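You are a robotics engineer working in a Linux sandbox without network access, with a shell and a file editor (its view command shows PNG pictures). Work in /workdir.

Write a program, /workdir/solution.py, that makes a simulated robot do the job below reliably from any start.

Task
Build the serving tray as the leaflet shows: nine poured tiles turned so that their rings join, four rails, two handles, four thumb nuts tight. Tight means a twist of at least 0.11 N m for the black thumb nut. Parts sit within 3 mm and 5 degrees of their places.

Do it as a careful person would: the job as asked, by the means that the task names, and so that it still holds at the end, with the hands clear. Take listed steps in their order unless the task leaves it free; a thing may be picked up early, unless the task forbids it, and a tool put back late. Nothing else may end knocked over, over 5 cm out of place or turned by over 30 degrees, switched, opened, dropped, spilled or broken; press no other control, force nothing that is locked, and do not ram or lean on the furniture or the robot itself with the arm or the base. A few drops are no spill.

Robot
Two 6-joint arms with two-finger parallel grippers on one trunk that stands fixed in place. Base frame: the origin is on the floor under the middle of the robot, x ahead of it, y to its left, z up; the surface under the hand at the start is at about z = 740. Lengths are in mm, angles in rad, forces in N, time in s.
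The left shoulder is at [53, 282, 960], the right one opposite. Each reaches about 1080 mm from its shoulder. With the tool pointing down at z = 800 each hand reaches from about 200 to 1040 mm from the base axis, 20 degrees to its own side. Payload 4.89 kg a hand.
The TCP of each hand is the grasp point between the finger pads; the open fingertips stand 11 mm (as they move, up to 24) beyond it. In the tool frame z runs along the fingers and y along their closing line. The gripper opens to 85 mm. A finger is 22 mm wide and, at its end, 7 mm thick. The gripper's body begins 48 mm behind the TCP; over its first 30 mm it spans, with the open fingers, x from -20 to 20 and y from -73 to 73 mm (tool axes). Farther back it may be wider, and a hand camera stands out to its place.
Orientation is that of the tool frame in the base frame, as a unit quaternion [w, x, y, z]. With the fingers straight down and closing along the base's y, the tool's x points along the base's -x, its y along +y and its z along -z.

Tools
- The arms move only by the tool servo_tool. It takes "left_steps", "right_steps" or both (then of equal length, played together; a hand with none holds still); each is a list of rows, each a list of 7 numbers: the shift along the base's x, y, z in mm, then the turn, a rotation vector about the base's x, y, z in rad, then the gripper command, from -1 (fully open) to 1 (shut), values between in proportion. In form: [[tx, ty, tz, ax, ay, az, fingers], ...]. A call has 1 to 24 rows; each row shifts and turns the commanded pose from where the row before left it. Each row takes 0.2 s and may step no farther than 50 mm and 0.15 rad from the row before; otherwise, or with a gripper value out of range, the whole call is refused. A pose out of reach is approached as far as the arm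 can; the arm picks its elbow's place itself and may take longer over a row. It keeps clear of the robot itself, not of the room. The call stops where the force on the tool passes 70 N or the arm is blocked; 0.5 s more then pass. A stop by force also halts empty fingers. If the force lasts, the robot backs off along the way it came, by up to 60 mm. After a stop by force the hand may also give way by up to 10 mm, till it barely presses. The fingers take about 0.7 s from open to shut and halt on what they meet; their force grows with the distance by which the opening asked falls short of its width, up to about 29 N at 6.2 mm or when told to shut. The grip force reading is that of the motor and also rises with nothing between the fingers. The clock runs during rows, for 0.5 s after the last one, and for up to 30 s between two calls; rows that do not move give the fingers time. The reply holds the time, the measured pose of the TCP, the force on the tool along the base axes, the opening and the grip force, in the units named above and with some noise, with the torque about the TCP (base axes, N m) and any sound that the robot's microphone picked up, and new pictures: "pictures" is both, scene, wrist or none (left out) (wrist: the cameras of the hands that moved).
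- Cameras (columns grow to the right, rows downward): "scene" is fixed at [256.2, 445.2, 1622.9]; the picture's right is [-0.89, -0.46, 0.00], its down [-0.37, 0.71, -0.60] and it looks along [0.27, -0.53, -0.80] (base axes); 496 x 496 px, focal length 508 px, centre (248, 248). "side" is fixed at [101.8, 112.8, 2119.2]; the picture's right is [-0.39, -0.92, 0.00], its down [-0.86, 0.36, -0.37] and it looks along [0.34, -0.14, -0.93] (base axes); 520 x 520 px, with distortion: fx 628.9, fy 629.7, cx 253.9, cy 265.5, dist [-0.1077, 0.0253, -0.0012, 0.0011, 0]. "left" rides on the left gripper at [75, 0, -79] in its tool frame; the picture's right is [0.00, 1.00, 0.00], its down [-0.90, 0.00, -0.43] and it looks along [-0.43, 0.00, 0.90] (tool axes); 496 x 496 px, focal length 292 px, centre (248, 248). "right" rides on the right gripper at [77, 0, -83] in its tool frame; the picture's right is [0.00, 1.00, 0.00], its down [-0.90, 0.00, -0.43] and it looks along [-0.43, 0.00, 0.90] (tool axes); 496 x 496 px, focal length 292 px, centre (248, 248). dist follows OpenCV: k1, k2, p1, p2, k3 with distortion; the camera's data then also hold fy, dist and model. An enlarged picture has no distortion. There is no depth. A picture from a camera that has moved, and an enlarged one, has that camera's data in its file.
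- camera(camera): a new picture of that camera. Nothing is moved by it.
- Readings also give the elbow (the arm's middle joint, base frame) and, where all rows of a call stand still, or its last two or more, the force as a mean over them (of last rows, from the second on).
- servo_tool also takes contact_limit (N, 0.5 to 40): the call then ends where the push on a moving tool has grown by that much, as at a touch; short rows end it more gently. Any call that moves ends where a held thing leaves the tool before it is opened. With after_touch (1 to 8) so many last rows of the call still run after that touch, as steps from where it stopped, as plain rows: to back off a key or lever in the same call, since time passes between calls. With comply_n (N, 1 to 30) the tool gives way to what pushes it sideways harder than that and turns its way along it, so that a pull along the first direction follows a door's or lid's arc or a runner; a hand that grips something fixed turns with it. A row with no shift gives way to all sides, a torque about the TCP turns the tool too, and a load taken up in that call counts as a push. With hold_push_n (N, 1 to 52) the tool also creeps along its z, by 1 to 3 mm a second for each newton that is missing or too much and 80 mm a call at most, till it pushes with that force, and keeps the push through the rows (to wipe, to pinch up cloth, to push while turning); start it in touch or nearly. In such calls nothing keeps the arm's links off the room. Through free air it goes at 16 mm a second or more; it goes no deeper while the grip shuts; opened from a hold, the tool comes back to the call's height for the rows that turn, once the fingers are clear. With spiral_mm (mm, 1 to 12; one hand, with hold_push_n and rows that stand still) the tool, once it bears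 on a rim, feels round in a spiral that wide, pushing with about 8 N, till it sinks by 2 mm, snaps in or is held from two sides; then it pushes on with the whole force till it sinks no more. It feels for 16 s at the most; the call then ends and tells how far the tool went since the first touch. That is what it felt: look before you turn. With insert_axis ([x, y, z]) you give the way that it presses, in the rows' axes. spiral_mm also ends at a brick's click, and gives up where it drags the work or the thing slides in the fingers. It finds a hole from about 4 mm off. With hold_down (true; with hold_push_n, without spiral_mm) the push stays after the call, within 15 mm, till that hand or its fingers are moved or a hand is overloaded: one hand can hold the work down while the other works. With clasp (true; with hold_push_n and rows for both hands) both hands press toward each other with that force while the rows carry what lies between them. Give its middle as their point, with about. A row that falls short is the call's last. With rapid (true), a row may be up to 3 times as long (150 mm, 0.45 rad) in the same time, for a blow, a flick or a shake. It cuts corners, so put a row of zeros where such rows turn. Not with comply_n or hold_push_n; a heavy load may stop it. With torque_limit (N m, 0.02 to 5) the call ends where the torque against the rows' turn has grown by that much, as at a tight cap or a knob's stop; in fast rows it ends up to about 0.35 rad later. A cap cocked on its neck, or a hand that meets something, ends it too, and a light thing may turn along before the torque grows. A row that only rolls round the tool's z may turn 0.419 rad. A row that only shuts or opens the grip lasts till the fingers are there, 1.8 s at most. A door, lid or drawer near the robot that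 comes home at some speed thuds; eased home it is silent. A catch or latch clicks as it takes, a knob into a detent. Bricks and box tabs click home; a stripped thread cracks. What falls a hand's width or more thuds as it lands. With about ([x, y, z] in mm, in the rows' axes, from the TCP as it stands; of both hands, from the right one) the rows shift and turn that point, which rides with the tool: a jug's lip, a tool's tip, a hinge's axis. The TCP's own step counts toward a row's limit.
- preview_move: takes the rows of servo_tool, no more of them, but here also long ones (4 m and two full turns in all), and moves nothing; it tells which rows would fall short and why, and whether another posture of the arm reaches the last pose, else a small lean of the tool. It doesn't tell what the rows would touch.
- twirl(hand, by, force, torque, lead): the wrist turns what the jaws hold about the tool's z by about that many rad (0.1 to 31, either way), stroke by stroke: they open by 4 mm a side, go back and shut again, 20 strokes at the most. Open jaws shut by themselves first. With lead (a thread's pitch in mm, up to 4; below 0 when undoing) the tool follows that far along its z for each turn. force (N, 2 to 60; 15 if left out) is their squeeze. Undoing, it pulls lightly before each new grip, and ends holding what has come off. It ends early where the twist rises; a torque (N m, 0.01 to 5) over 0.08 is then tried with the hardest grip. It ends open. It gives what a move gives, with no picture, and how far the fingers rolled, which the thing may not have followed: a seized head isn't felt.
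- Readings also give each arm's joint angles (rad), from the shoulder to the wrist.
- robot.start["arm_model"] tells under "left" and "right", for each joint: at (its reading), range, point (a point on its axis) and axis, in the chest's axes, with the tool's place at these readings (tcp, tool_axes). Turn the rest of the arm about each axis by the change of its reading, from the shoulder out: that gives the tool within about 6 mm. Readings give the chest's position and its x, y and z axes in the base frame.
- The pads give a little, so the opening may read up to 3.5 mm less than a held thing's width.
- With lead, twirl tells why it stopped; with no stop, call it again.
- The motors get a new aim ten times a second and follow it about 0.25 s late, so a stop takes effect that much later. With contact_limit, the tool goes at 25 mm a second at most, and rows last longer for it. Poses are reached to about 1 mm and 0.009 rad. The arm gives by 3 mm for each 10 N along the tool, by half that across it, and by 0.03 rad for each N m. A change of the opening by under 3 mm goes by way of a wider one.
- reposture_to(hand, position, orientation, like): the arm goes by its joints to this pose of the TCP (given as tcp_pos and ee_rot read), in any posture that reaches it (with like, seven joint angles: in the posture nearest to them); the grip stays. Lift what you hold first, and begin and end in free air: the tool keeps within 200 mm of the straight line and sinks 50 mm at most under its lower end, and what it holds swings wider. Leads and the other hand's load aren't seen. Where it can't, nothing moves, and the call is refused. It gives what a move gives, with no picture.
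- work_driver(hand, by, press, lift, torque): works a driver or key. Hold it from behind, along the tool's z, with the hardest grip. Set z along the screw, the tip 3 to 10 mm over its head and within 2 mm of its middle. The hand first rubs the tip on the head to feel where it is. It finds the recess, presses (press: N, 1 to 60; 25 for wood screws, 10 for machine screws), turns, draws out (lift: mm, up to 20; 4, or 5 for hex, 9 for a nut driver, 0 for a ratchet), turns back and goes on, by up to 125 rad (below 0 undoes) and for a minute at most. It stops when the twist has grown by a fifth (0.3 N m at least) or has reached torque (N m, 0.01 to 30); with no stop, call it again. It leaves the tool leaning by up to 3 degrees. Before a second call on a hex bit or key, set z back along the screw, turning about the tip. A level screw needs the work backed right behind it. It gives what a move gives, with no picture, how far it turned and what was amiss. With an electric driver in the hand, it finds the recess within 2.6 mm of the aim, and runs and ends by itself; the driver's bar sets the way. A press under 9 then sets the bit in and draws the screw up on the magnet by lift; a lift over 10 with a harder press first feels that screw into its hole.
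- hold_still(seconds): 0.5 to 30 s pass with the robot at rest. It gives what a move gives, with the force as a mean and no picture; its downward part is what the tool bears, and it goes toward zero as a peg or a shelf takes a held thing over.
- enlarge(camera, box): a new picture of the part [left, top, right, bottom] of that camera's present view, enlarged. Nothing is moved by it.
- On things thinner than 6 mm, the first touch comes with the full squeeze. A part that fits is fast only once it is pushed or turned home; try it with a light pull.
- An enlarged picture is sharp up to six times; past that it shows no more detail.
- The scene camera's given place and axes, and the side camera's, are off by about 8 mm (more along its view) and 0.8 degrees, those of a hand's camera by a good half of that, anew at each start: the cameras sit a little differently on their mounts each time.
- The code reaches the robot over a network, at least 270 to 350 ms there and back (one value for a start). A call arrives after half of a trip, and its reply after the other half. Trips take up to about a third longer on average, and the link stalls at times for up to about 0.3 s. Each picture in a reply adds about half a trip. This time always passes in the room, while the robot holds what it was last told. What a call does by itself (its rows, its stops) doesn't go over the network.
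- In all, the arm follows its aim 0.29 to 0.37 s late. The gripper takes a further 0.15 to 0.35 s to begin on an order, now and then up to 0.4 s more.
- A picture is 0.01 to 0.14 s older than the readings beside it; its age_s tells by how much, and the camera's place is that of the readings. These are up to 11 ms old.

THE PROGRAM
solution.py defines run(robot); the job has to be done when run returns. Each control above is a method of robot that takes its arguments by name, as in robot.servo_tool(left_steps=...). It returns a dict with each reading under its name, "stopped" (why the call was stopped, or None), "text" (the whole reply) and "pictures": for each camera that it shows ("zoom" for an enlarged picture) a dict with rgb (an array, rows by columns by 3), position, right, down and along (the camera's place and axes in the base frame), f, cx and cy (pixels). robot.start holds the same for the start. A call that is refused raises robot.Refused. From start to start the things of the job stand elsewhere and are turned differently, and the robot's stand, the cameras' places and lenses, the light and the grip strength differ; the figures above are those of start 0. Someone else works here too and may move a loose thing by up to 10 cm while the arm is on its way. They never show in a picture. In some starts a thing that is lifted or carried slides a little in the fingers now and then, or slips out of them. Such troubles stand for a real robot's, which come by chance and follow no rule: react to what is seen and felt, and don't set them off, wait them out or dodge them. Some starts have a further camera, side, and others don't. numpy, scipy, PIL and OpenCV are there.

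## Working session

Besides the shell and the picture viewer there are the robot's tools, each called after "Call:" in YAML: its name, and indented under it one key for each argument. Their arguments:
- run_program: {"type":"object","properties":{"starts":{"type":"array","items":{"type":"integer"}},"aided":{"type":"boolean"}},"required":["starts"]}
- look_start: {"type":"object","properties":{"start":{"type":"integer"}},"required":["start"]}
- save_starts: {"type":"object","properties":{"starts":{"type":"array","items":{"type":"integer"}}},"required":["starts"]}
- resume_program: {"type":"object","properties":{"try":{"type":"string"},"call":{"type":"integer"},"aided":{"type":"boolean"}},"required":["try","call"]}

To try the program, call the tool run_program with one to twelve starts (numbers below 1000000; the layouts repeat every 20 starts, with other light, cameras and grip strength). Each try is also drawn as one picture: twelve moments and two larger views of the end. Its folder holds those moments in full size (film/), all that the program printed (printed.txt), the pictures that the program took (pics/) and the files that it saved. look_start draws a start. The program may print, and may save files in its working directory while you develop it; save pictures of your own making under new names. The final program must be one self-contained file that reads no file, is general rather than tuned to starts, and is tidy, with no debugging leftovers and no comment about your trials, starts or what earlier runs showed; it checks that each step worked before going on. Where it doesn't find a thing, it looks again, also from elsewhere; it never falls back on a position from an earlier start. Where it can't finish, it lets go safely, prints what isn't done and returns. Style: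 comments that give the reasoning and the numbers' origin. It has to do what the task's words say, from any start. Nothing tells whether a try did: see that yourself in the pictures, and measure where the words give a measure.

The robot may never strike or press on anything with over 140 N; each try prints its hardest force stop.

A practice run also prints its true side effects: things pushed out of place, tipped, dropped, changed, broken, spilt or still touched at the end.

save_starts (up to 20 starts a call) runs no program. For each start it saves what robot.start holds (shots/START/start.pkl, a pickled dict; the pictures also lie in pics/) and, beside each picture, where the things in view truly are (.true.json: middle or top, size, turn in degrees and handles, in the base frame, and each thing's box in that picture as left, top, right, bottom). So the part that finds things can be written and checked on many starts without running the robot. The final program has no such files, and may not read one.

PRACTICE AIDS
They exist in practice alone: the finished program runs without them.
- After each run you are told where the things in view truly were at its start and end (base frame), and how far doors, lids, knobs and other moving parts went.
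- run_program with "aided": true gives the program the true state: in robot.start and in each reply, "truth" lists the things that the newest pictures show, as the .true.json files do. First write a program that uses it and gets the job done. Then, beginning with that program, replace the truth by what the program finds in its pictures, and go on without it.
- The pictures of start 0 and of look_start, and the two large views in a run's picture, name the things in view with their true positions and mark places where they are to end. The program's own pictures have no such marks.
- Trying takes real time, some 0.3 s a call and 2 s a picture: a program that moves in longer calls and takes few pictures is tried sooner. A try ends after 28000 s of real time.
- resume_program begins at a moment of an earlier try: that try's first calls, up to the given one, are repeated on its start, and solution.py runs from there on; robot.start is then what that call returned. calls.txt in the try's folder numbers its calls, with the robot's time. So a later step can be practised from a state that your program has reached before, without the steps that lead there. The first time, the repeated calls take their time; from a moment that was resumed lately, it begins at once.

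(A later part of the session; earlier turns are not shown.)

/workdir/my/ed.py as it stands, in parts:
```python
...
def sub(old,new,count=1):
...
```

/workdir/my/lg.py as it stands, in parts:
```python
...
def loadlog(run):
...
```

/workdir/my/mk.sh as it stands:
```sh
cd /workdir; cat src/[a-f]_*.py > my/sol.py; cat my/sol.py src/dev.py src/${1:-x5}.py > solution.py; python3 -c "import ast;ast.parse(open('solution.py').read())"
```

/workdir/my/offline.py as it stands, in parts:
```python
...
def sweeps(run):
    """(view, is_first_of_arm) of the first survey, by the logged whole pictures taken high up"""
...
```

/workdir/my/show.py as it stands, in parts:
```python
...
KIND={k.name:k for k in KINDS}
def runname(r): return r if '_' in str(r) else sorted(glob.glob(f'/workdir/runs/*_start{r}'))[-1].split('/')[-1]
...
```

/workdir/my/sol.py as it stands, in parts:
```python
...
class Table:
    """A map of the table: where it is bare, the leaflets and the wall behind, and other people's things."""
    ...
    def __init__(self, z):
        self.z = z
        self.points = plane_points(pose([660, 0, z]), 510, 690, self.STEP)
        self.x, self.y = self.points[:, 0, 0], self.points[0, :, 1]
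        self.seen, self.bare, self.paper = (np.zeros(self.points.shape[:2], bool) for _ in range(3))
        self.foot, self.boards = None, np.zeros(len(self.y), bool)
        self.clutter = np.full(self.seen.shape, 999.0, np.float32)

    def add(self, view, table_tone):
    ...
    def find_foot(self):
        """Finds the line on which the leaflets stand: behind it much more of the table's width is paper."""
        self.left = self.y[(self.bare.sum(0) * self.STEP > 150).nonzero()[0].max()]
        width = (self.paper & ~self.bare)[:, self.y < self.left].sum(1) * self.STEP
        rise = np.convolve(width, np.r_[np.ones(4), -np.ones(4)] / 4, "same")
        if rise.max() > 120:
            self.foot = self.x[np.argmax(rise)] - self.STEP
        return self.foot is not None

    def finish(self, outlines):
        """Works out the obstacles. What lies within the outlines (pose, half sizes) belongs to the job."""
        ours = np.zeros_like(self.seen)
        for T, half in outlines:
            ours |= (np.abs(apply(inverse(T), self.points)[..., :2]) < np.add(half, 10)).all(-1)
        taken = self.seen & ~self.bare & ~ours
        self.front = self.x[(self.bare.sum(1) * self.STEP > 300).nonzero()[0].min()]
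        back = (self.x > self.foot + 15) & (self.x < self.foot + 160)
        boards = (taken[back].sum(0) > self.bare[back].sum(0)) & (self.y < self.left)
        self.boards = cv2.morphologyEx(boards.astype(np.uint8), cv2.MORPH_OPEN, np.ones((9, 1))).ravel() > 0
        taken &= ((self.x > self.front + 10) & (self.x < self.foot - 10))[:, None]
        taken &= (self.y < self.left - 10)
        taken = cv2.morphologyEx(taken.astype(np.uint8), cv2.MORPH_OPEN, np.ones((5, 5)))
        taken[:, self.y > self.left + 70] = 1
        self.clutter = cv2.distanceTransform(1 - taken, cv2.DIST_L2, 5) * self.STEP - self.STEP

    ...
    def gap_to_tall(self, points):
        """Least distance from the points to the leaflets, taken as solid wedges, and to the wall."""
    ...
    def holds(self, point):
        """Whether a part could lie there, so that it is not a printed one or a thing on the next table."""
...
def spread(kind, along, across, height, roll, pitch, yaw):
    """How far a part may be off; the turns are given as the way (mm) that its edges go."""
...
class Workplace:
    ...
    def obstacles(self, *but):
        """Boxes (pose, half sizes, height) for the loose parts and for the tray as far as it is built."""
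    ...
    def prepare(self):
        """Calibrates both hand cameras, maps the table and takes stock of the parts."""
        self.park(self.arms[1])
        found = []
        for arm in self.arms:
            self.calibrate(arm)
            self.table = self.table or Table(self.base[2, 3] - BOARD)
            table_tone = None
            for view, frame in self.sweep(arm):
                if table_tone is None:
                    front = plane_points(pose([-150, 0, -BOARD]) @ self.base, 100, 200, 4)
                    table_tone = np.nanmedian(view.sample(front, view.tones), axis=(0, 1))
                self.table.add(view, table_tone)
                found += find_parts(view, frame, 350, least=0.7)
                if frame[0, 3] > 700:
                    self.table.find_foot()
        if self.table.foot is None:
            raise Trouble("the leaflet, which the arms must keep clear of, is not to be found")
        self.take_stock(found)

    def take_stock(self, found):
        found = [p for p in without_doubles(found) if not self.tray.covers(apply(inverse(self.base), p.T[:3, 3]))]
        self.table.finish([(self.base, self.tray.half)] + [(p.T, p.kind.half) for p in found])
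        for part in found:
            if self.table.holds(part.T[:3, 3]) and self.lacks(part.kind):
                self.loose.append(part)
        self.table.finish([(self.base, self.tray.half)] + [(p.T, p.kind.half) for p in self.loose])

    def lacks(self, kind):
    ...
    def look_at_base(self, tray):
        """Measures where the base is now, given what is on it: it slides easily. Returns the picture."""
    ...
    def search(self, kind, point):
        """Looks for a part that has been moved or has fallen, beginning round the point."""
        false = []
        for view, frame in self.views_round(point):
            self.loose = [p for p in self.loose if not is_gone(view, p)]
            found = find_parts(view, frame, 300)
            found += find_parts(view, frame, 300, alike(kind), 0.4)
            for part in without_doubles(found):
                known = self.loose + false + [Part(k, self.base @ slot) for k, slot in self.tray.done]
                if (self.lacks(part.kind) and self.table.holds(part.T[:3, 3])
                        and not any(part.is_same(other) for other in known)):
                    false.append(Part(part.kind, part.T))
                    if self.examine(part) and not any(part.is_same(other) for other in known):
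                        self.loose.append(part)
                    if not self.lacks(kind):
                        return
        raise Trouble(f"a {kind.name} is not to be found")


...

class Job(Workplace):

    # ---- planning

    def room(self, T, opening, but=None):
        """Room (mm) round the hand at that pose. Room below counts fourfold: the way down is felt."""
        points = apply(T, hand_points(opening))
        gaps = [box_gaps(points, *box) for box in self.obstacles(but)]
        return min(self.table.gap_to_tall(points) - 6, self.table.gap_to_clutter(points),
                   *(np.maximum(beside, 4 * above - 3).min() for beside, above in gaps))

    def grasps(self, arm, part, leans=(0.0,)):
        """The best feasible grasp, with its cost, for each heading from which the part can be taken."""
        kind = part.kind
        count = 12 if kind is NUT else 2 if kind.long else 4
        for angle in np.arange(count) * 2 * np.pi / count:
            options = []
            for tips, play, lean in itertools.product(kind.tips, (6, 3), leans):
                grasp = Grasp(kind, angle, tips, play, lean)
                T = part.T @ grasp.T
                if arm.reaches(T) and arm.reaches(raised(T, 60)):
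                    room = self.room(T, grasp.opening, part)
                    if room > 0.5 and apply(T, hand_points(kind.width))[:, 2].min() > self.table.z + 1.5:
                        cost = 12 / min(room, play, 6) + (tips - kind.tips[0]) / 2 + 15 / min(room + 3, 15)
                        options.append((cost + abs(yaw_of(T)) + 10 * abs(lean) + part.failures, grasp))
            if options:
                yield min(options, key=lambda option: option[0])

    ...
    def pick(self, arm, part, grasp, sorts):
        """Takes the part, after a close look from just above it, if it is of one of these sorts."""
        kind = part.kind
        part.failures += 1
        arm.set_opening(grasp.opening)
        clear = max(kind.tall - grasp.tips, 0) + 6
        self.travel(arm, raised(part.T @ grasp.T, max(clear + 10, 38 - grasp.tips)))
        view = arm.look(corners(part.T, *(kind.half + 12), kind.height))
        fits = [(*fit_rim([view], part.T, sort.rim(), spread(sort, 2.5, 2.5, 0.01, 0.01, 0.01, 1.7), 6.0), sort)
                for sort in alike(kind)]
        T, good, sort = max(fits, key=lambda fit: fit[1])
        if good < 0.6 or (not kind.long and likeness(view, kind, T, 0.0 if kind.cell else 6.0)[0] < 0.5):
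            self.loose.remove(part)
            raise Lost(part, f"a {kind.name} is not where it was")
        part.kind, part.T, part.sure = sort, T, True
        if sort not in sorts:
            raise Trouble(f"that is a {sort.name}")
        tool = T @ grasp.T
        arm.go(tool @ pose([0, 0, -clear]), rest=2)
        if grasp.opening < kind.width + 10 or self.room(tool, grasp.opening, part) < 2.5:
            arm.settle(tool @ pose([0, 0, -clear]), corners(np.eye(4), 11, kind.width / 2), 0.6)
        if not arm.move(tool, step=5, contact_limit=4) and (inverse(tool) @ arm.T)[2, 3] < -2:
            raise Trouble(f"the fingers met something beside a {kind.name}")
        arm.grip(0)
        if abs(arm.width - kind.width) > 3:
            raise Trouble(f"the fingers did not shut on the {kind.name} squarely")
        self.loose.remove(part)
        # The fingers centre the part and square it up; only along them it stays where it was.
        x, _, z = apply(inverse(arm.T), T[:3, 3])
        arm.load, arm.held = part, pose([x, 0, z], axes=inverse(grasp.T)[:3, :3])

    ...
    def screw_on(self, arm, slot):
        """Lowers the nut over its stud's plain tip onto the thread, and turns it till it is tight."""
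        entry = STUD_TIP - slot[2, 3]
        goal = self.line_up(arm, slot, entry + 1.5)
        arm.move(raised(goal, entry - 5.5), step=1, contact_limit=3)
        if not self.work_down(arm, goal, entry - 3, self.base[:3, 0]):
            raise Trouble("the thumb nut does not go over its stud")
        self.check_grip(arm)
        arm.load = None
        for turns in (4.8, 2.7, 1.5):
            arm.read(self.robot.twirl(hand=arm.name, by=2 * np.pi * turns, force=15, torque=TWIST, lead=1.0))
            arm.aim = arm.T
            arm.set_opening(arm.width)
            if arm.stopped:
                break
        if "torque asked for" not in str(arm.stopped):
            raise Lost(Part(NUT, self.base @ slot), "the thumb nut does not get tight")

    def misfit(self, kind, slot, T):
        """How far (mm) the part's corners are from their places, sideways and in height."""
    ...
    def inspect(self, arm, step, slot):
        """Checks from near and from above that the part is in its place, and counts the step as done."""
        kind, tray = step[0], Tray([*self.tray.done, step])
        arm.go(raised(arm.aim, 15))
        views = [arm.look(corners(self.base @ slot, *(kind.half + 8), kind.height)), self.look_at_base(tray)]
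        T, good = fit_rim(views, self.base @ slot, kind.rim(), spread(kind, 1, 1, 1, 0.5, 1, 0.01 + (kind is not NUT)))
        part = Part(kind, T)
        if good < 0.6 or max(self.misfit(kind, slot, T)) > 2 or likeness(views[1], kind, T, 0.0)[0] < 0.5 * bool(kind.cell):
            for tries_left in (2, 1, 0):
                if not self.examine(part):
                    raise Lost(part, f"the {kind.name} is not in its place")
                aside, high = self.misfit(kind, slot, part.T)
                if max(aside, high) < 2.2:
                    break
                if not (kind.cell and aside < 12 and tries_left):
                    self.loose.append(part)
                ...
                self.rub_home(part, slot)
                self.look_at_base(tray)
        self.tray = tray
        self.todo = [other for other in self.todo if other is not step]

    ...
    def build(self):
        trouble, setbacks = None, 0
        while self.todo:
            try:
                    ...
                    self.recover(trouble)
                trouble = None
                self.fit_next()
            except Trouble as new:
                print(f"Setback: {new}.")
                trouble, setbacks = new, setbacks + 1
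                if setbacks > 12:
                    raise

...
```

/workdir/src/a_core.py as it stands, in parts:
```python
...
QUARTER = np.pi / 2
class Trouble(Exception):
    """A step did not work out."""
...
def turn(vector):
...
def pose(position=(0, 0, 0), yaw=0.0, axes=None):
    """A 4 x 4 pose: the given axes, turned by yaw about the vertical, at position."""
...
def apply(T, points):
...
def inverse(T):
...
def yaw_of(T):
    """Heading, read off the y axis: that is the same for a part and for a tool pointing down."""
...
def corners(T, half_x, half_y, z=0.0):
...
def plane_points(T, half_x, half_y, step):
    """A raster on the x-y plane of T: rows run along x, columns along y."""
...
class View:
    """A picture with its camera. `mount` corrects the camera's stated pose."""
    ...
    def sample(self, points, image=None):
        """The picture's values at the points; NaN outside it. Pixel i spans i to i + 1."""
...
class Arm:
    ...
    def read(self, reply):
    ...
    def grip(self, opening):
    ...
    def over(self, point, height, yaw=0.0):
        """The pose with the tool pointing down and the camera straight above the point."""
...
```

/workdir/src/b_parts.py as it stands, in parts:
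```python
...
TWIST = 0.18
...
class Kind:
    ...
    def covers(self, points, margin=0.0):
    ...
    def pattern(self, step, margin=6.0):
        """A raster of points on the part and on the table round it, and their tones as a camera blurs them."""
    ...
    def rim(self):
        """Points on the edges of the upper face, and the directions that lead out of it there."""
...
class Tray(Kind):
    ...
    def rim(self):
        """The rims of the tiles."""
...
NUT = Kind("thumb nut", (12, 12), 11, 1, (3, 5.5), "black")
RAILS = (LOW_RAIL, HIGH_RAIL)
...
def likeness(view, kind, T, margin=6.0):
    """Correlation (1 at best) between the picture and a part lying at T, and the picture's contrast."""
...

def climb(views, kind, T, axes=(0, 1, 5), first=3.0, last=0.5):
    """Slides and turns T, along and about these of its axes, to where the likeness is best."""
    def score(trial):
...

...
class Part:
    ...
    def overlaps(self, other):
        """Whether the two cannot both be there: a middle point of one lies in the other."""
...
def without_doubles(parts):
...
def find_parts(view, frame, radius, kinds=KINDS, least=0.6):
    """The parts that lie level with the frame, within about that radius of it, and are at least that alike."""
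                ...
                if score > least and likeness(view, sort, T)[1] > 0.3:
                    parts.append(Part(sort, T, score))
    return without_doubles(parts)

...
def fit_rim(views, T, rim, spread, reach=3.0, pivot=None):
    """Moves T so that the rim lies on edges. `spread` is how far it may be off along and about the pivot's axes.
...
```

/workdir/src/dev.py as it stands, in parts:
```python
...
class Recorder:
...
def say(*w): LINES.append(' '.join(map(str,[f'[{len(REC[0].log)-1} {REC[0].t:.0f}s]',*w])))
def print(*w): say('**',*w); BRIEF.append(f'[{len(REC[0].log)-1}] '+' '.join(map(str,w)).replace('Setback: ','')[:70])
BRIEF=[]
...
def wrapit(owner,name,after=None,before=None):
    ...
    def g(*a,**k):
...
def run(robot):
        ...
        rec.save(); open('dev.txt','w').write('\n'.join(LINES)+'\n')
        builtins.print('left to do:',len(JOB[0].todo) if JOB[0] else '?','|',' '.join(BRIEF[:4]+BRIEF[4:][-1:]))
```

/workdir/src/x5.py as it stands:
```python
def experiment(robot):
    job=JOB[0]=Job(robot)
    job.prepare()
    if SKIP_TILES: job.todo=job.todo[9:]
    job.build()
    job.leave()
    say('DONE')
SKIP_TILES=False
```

View /workdir/my/o.png

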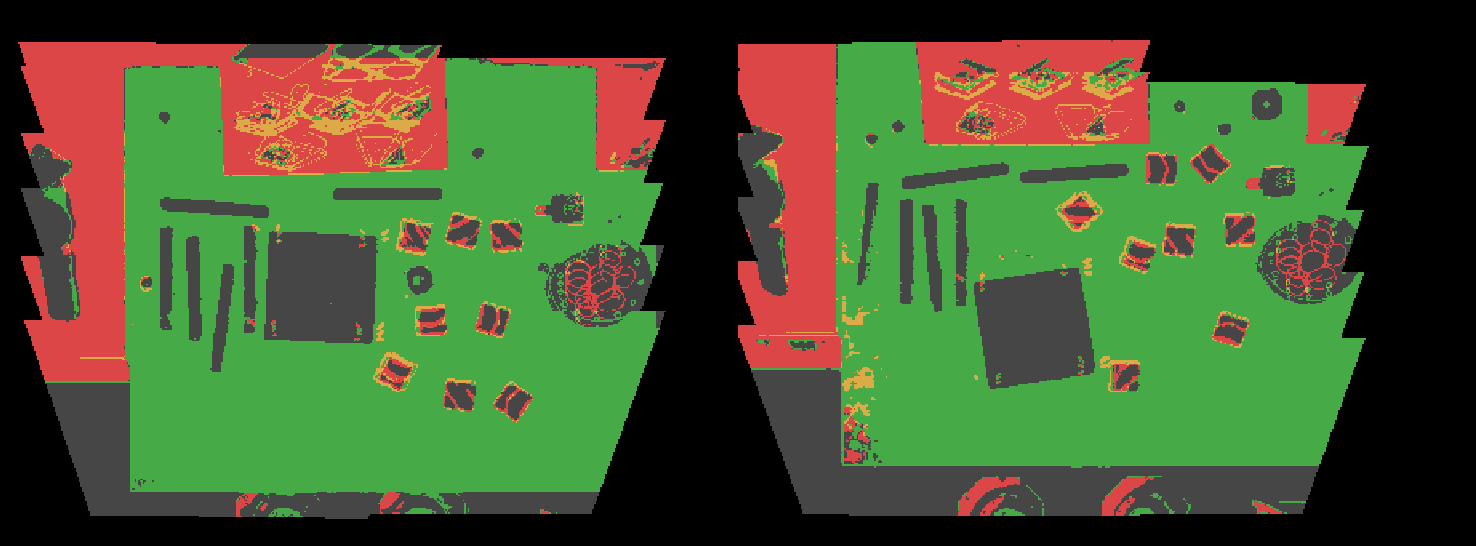

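```bash
cd /workdir && python3 my/show.py 3 500 73:279,351,288 70:326-345; awk '/^\[(32[0-9]|3[3-9][0-9]) /' runs/016_start70/dev.txt | grep "PICK\|\*\*\|rim pick\|MAKE\|exam" | cut -c1-150|head -24; grep STOCK runs/016_start7[03]/dev.txt | cut -c1-330
```

```text
[324 750s] PICK lower rail left [687. 326. 740.] yaw 5 tilt 0 tips 11 open 32 room 13.9
[326 755s]     rim pick lower rail [ 0.9  0.3 -0. ] [ 0.   0.  -0.1] g0.24 like -0.26
[326 755s]     rim pick upper rail [ 0.1  0.5 -0. ] [ 0.  -0.   0.4] g0.23 like -0.27
[326 755s] ** Setback: a lower rail is not where it was.
[337 783s]     climb examine lower rail [-0.3  1.5 -2.3] [ 0.  -2.6  1.7] 0.73
[337 783s]     rim examine lower rail [0.9 1.  1.9] [-0.5  2.2 -0.4] g0.98 like 0.84
[337 783s]     climb examine upper rail [-0.   0.8 -6.7] [ 0.1 -1.7  1.7] 0.71
[337 783s]     rim examine upper rail [0.4 1.3 5.9] [-2.   1.  -0.5] g0.74 like 0.81
[337 783s]   examined True lower rail [614.8 341.2 740. ] tilt 0
[341 795s] PICK lower rail left [615. 341. 740.] yaw 5 tilt 0 tips 11 open 26 room 1.2
[343 800s]     rim pick lower rail [0.1 0.1 0. ] [ 0. -0.  0.] g0.90 like 0.80
[343 800s]     rim pick upper rail [ 1.2 -0.  -0. ] [0.  0.  0.1] g0.76 like 0.73
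[367 851s] PICK upper rail left [698. 374. 740.] yaw 0 tilt 0 tips 11 open 32 room 23.1
[369 855s]     rim pick lower rail [-2.1  1.8  0. ] [ 0.   0.  -0.5] g0.80 like 0.80
[369 855s]     rim pick upper rail [-0.4  1.8  0. ] [-0.  -0.  -0.5] g0.99 like 0.62
[391 900s]   MAKE_WAY
[391 900s] ** Setback: no upper rail can be brought to its place.
[394 907s]   MAKE_WAY
[394 907s] ** Setback: no upper rail can be brought to its place.
[397 913s]   MAKE_WAY
[397 913s] ** Setback: no upper rail can be brought to its place.
runs/016_start70/dev.txt:[70 179s] STOCK base [556.66 137.76 752.24] 9.0 foot 900.0 {'middle tile': [0.9], 'edge tile': [0.93, 0.93, 0.93, 0.92], 'corner tile': [0.93, 0.92, 0.91, 0.91], 'lower rail': [0.87, 0.85], 'upper rail': [0.89], 'handle': [0.93, 0.9], 'thumb nut': [0.96, 0.95, 0.95, 0.94]}
runs/016_start73/dev.txt:[62 166s] STOCK base [603.88  30.89 752.28] -1.6 foot 804.0 {'middle tile': [0.87], 'edge tile': [0.93, 0.93, 0.93, 0.92], 'corner tile': [0.91, 0.91, 0.91, 0.9], 'lower rail': [0.87, 0.8], 'upper rail': [0.78, 0.77], 'handle': [0.9, 0.9], 'thumb nut': [0.96, 0.94, 0.93, 0.91]}
```

View /workdir/my/o.png

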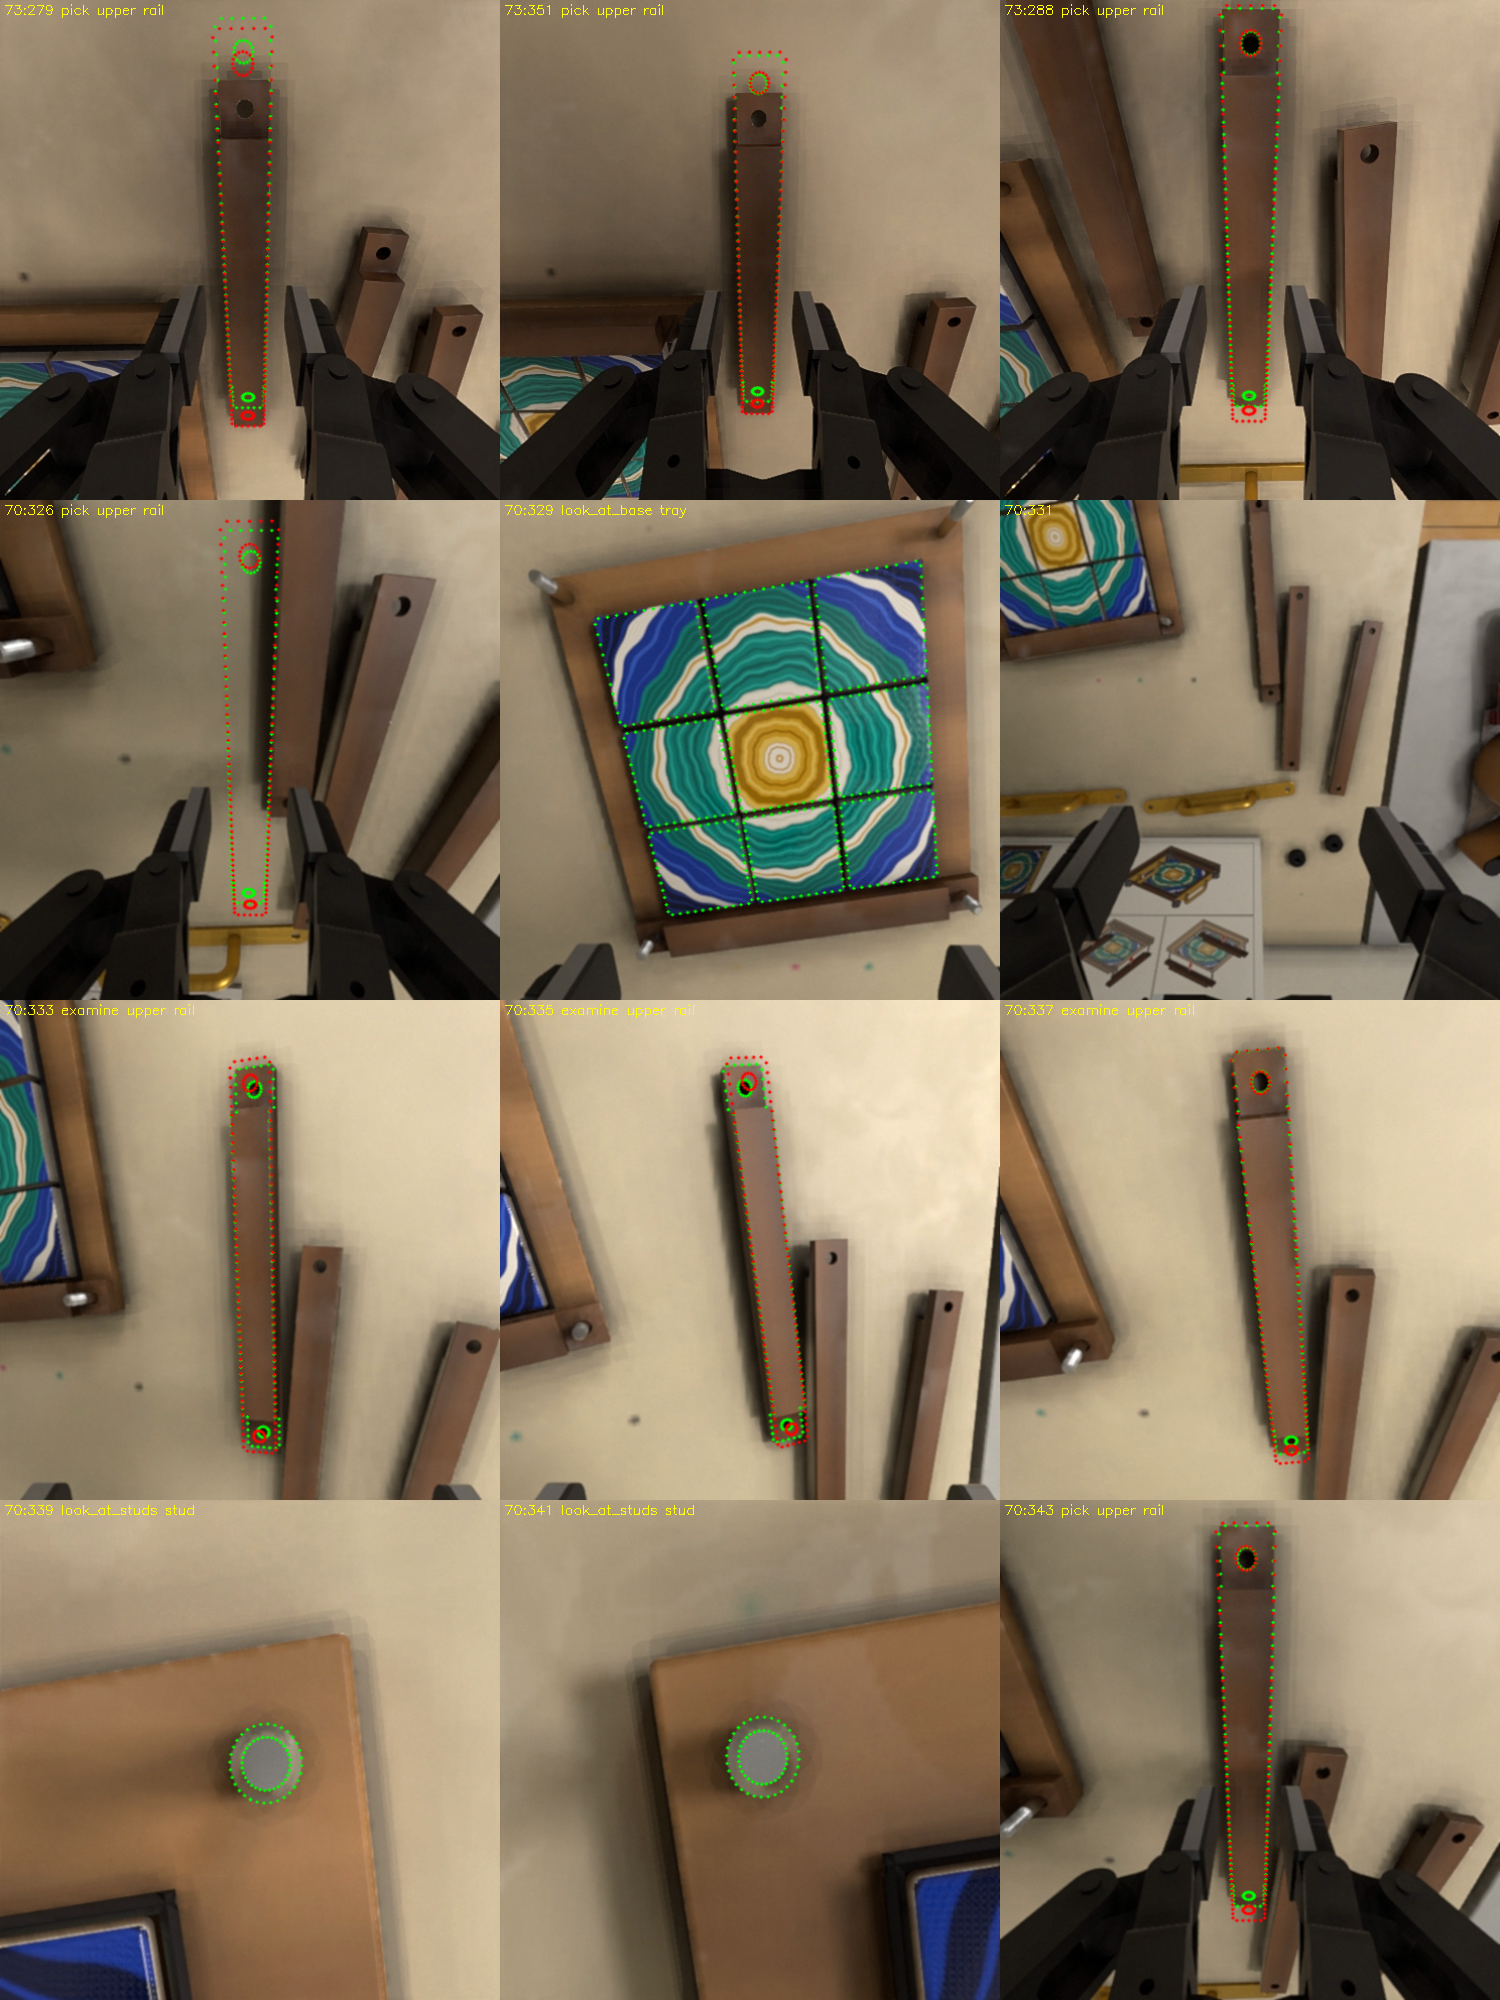

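```bash
cd /workdir && cat > my/t3.py <<'EOF'
import sys,time; sys.path.insert(0,'/workdir/my')
from offline import *
for run in sys.argv[1:]:
    print('==',run); allp=[]
    for v,first in sweeps(run)[:6]:
        for p in find_parts(v,pose([v.eye[0]+80,v.eye[1],740]),350,RAILS,0.45):
            pts=apply(p.T,p.kind.pattern(1.5,6.)[0]); p.known=np.isfinite(v.sample(pts)[...,0]).mean(); p.i=v.index; allp.append(p)
    for p in without_doubles(allp):
        print(p.T[:2,3].round(),' '.join(f'{q.kind.name[0]}{q.score:.2f}/{apply(inverse(p.T),q.T[:3,3])[0]:.0f}/k{q.known:.2f}' for q in allp if q.overlaps(p)))
EOF
python3 my/t3.py 68 70 73; python3 my/show.py 2 500 73:149,157
```

```text
== 68
[581.  66.] l0.86/0/k0.95 l0.83/1/k1.00
[552. 119.] l0.83/0/k1.00 l0.82/1/k1.00
[611. 170.] u0.80/0/k1.00
[694. -67.] u0.77/0/k1.00 l0.53/-4/k1.00
[ 602. -154.] u0.77/0/k0.98
[535. 254.] u0.72/0/k1.00 u0.59/2/k0.92
[517. -64.] l0.50/-0/k0.99
[744.  60.] l0.47/-0/k1.00 l0.46/-1/k1.00
[610.  23.] l0.46/0/k1.00
== 70
[697. 374.] u0.87/0/k0.99 u0.78/1/k1.00
[697. 274.] l0.85/0/k1.00 l0.77/1/k1.00
[687. 326.] l0.85/0/k1.00 l0.83/1/k1.00
[569.  52.] u0.79/0/k1.00
[643. 155.] u0.75/0/k1.00 l0.55/-4/k1.00 l0.46/-5/k1.00
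[731. 444.] u0.71/-0/k1.00
[289. 273.] l0.48/0/k1.00
[468. 123.] l0.47/0/k1.00
[840. 285.] l0.47/-0/k1.00 l0.47/-0/k1.00
== 73
[567. 221.] l0.86/0/k1.00 l0.83/1/k1.00
[485. 167.] l0.79/0/k0.90 l0.78/17/k1.00 l0.65/52/k0.90
[600. -56.] u0.78/0/k0.91 u0.77/1/k0.99
[611. 274.] u0.76/0/k1.00 l0.54/38/k0.90
[593. 354.] u0.76/0/k0.94 u0.65/-1/k1.00
[692.  32.] u0.74/0/k1.00 l0.53/-4/k1.00
[514.  38.] u0.52/0/k0.99
[751. 155.] l0.46/0/k1.00
```

View /workdir/my/o.png

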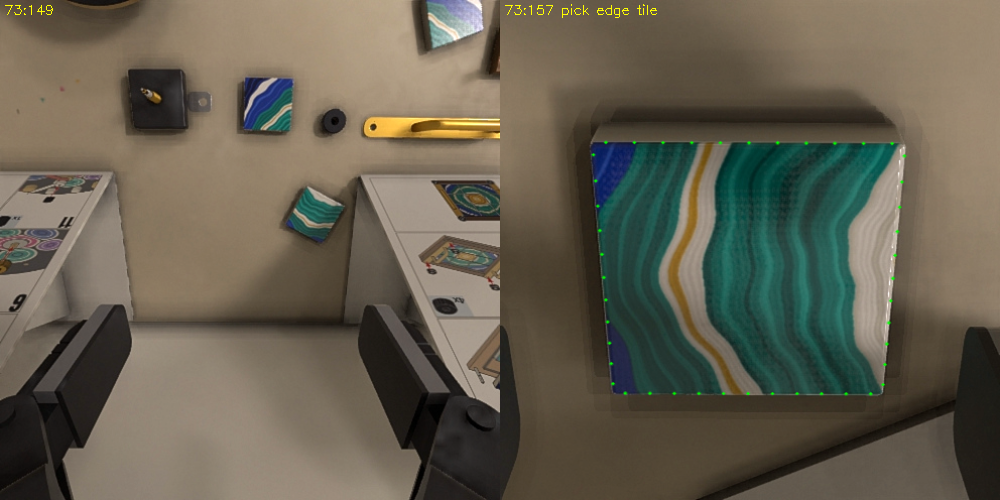

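```bash
cd /workdir && cat > my/stats.py <<'EOF'
import sys,glob,re,collections,numpy as np
S=collections.defaultdict(list)
for pat in sys.argv[1:]:
  for f in sorted(glob.glob(f'/workdir/runs/{pat}*/dev.txt')):
    L=open(f).read().split('\n'); last={}
    for l in L:
        m=re.match(r'\[(\d+) .*?\]\s+rim (\w+) ([a-z ]+?) \[.* g([\d.]+)',l)
        if m:
            kind=m[3] if 'rail' not in m[3] or m[2] in('inspect','check_hold') else 'rail'
            key=(m[2],kind.split()[-1]); k=(m[1],key)
            if k in last: S[key][-1]=max(S[key][-1],float(m[4]))
            else: S[key].append(float(m[4]))
            last[k]=1
        m=re.match(r'.*settled ([\d.]+) calls (\d+)',l)
        if m: S[('settle','calls')].append(int(m[2])); S[('settle','off')].append(-float(m[1]))
        m=re.match(r'.*climb look_at_base.* ([\d.]+)$',l)
        if m: S[('climb','base')].append(float(m[1]))
for k in sorted(S): v=np.sort(S[k]); print(k,len(v),'low',v[:7].round(2),'med',np.median(v).round(2),'max',v[-1])
EOF
python3 my/stats.py 014 015 016
```

```text
('check_hold', 'handle') 6 low [0.78 0.81 0.84 0.84 0.86 0.87] med 0.84 max 0.87
('check_hold', 'nut') 16 low [0.81 0.83 0.84 0.84 0.84 0.86 0.88] med 0.88 max 1.0
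('check_hold', 'rail') 16 low [0.77 0.78 0.82 0.83 0.84 0.84 0.85] med 0.86 max 0.99
('check_hold', 'tile') 38 low [0.91 0.91 0.91 0.91 0.91 0.91 0.91] med 0.95 max 1.0
('climb', 'base') 136 low [0.47 0.54 0.54 0.56 0.57 0.57 0.57] med 0.85 max 0.89
('examine', 'rail') 9 low [0.49 0.83 0.84 0.84 0.84 0.85 0.92] med 0.84 max 1.0
('examine', 'tile') 16 low [0.92 0.94 0.94 0.95 0.95 0.96 0.96] med 0.98 max 1.0
('inspect', 'handle') 6 low [0.87 0.88 0.91 0.92 0.93 0.96] med 0.92 max 0.96
('inspect', 'nut') 11 low [0.32 0.37 0.68 0.7  0.73 0.76 0.8 ] med 0.76 max 0.91
('inspect', 'rail') 16 low [0.79 0.8  0.8  0.81 0.84 0.84 0.86] med 0.87 max 0.94
('inspect', 'tile') 38 low [0.89 0.89 0.92 0.92 0.92 0.93 0.93] med 0.98 max 1.0
('look_at_base', 'tray') 52 low [0.95 0.95 0.95 0.95 0.95 0.95 0.95] med 0.98 max 1.0
('look_at_studs', 'stud') 76 low [0.53 0.58 0.58 0.59 0.61 0.61 0.62] med 0.75 max 1.0
('pick', 'handle') 6 low [1. 1. 1. 1. 1. 1.] med 1.0 max 1.0
('pick', 'nut') 16 low [0.72 0.73 0.73 0.75 0.75 0.77 0.77] med 0.78 max 0.84
('pick', 'rail') 24 low [0.24 0.68 0.69 0.87 0.89 0.9  0.91] med 0.96 max 1.0
('pick', 'tile') 57 low [0.   0.   0.77 0.77 0.8  0.8  0.84] med 0.95 max 1.0
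('screw_on', 'nut') 12 low [0.72 0.72 0.73 0.77 0.77 0.77 0.8 ] med 0.78 max 0.84
('settle', 'calls') 77 low [0 0 0 0 0 0 0] med 2.0 max 8
('settle', 'off') 77 low [-1.51 -0.91 -0.69 -0.67 -0.65 -0.65 -0.64] med -0.44 max -0.09
```

```bash
cd /workdir && python3 - <<'EOF'
import sys; sys.path.insert(0,'/workdir/my')
from ed import *
sub('''        if rise.max() > 120:
            self.foot = self.x[np.argmax(rise)] - self.STEP
''','''        # The wall behind gives a second such rise.
        first = np.argmax(rise > max(120, 0.4 * rise.max()))
        if first:
            self.foot = self.x[first + np.argmax(rise[first:first + 5])] - self.STEP
''')
sub('''        self.foot, self.boards = None, np.zeros(len(self.y), bool)
''','''        self.ours = self.seen.copy()
        self.foot, self.boards = None, np.zeros(len(self.y), bool)
''')
sub('''    def finish(self, outlines):
        """Works out the obstacles. What lies within the outlines (pose, half sizes) belongs to the job."""
        ours = np.zeros_like(self.seen)
        for T, half in outlines:
            ours |= (np.abs(apply(inverse(T), self.points)[..., :2]) < np.add(half, 10)).all(-1)
        taken = self.seen & ~self.bare & ~ours
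''','''    def claim(self, *parts):
        """Takes what shows at these parts' places to be the job's own, and works out the obstacles anew."""
        for part in parts:
            self.ours |= part.kind.covers(apply(inverse(part.T), self.points), 10)
        taken = self.seen & ~self.bare & ~self.ours
''')
sub('''        self.table.finish([(self.base, self.tray.half)] + [(p.T, p.kind.half) for p in found])
        for part in found:
            if self.table.holds(part.T[:3, 3]) and self.lacks(part.kind):
                self.loose.append(part)
        self.table.finish([(self.base, self.tray.half)] + [(p.T, p.kind.half) for p in self.loose])
''','''        self.table.claim(Part(self.tray, self.base))
        for part in found:
            if self.table.holds(part.T[:3, 3]) and self.lacks(part.kind):
                self.loose.append(part)
        self.table.claim(*self.loose)
''')
sub('''                        self.loose.append(part)
                    if not self.lacks(kind):''','''                        self.loose.append(part)
                        self.table.claim(part)
                    if not self.lacks(kind):''')
sub("find_parts(view, frame, 350, least=0.7)","find_parts(view, frame, 350, least=0.62)")
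sub('''                    parts.append(Part(sort, T, score))
''','''                    # A part that the picture's border cuts may seem shifted, so a whole view of it ranks higher.
                    cut = np.isnan(view.sample(corners(T, *(sort.half + 6), sort.height))).any()
                    parts.append(Part(sort, T, score - 0.15 * cut))
''')
sub('''def climb(views, kind, T,''','''def is_turned_so(view, kind, T):
    """Whether the tile at T shows this pattern, turned so, rather than another. Glare dims all alike."""
    best = max((likeness(view, other, T @ pose(yaw=i * QUARTER), 0.0)[0], other is kind and i == 0)
               for other in (MIDDLE, EDGE, CORNER) for i in range(4 // other.turns))
    return best[0] > 0.2 and best[1]


def climb(views, kind, T,''')
sub('''        fits = [(*fit_rim([view], part.T, sort.rim(), spread(sort, 2.5, 2.5, 0.01, 0.01, 0.01, 1.7), 6.0), sort)
                for sort in alike(kind)]
        T, good, sort = max(fits, key=lambda fit: fit[1])
        if good < 0.6 or (not kind.long and likeness(view, kind, T, 0.0 if kind.cell else 6.0)[0] < 0.5):
''','''        flat = spread(kind, 2.5, 2.5, 0.01, 0.01, 0.01, 1.7)
        fits = [(*fit_rim([view], part.T @ pose([shift, 0, 0]), sort.rim(), flat, 6.0), sort)
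                for sort in alike(kind) for shift in ((0, -8, 8) if kind.long else (0,))]
        T, good, sort = max(fits, key=lambda fit: fit[1])
        # Two thirds of a long part's rim are its sides, which fit however far it has slid along them.
        if (good < (0.8 if kind.long else 0.6) or (kind.cell and not is_turned_so(view, kind, T))
                or (kind is NUT and likeness(view, kind, T)[0] < 0.3)):
''')
sub('''        if good < 0.6 or max(self.misfit(kind, slot, T)) > 2 or likeness(views[1], kind, T, 0.0)[0] < 0.5 * bool(kind.cell):
''','''        if good < 0.6 or max(self.misfit(kind, slot, T)) > 2 or (kind.cell and not is_turned_so(views[1], kind, T)):
''')
sub("self.table.gap_to_tall(points) - 6,","self.table.gap_to_tall(points) - 9,")
# retries differ
sub('''                        options.append((cost + abs(yaw_of(T)) + 10 * abs(lean) + part.failures, grasp))
''','''                        cost += abs(yaw_of(T)) + 10 * abs(lean) + part.failures
                        # After setbacks some chance comes in, so that the same try is not made over and over.
                        options.append((cost + self.chance.uniform(0, 2 * self.setbacks), grasp))
''')
sub('''class Job(Workplace):

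''','''class Job(Workplace):

    def __init__(self, robot):
        super().__init__(robot)
        self.setbacks, self.chance = 0, np.random.default_rng(0)

''')
sub('''        trouble, setbacks = None, 0
''','''        trouble = None
''')
sub('''                trouble, setbacks = new, setbacks + 1
                if setbacks > 12:
''','''                trouble, self.setbacks = new, self.setbacks + 1
                if self.setbacks > 9:
''')
sub('''        self.tray = tray
        self.todo = [other''','''        self.tray, self.setbacks = tray, 0
        self.todo = [other''')
sub('''        for turns in (4.8, 2.7, 1.5):
            arm.read(self.robot.twirl(hand=arm.name, by=2 * np.pi * turns, force=15, torque=TWIST, lead=1.0))
''','''        # It takes six turns at 1 mm a turn. After eight, the fingertips would come down on the handle.
        for _ in range(4):
            arm.read(self.robot.twirl(hand=arm.name, by=4 * np.pi, force=15, torque=TWIST, lead=1.0))
''')
sub('''        raise Trouble(f"a {kind.name} is not to be found")''','''        raise Trouble(f"no {kind.name} is to be found")''')
sub('''f"a {kind.name} is not where it was"''','''f"the {kind.name} is not where it was"''')
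sub('''f"that is a {sort.name}"''','''f"on a close look the {kind.name} is the other sort"''')
sub('''f"the fingers met something beside a {kind.name}"''','''f"the fingers met something beside the {kind.name}"''')
sub("BRIEF.append(f'[{len(REC[0].log)-1}] '+' '.join(map(str,w)).replace('Setback: ','')[:70])","BRIEF.append(f'[{len(REC[0].log)-1}] '+('DROP' if 'left the tool' in str(w) else ' '.join(map(str,w)).replace('Setback: ','').replace('the ','').replace('is not where it was','moved')[:60]))")
sub("BRIEF[:4]+BRIEF[4:][-1:]","BRIEF[:7]+BRIEF[7:][-1:]")
EOF
sed -i 's/job.table=Table(n\[.table.\]\[.z.\]); vars(job.table).update/job.table=Table(n["table"]["z"]); vars(job.table).update/' my/offline.py
sh my/mk.sh x5; python3 - <<'EOF'
import sys,time; sys.path.insert(0,'/workdir/my')
from offline import *
for run in ('68','69','70','71','73'):
    log,notes=loadlog(runname(run)); out=''
    for n in notes:
        if n['tag'] in('pick','inspect') and 'tile' in n['kind'] and n['good']>.5:
            i,m=n['views'][-1]; out+=str(int(is_turned_so(View(pic(log,i),m),KIND[n['kind']],n['T'])))
    print(run,out)
    t=Table(740.)
    for v,first in sweeps(run):
        if first: tt=np.nanmedian(v.sample(plane_points(pose([450,0,740]),100,200,4),v.tones),axis=(0,1))
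        t.add(v,tt)
        if v.eye[0]+80>700: t.find_foot(); print(t.foot,end=' ')
    print()
EOF
```

```text
68 11111111111111111
789.0 789.0 789.0 789.0 
69 111111111111111111
801.0 801.0 801.0 801.0 
70 1111111111111111111
900.0 900.0 900.0 900.0 900.0 900.0 
71 111111111111111111
852.0 852.0 852.0 852.0 852.0 852.0 
73 111111111111111111111
804.0 804.0 804.0 804.0 
```

```bash
cd /workdir && cat src/x5.py > src/x9.py && cat >> src/x9.py <<'EOF'
def _probe(c,b,r,s,arm,slot):
    if len(s.todo)!=4: return
    arm.grip(0); y0=yaw_of(arm.T)
    for k in range(14):
        arm.read(s.robot.servo_tool(**{arm.name+'_steps':[[0,0,0,0,0,-0.01,1]]+[[0,0,0,0,0,0,1]]*3}))
        say('    probe',k,round(y0-yaw_of(arm.T),3),arm.moment,arm.force,REC[0].log[-1][2].get('sound',''))
        if abs(arm.moment[2])>0.26: break
    arm.aim=arm.T; arm.grip(34)
wrapit(Job,'screw_on',_probe)
EOF
sh my/mk.sh x9
```

```text
(no output)
```

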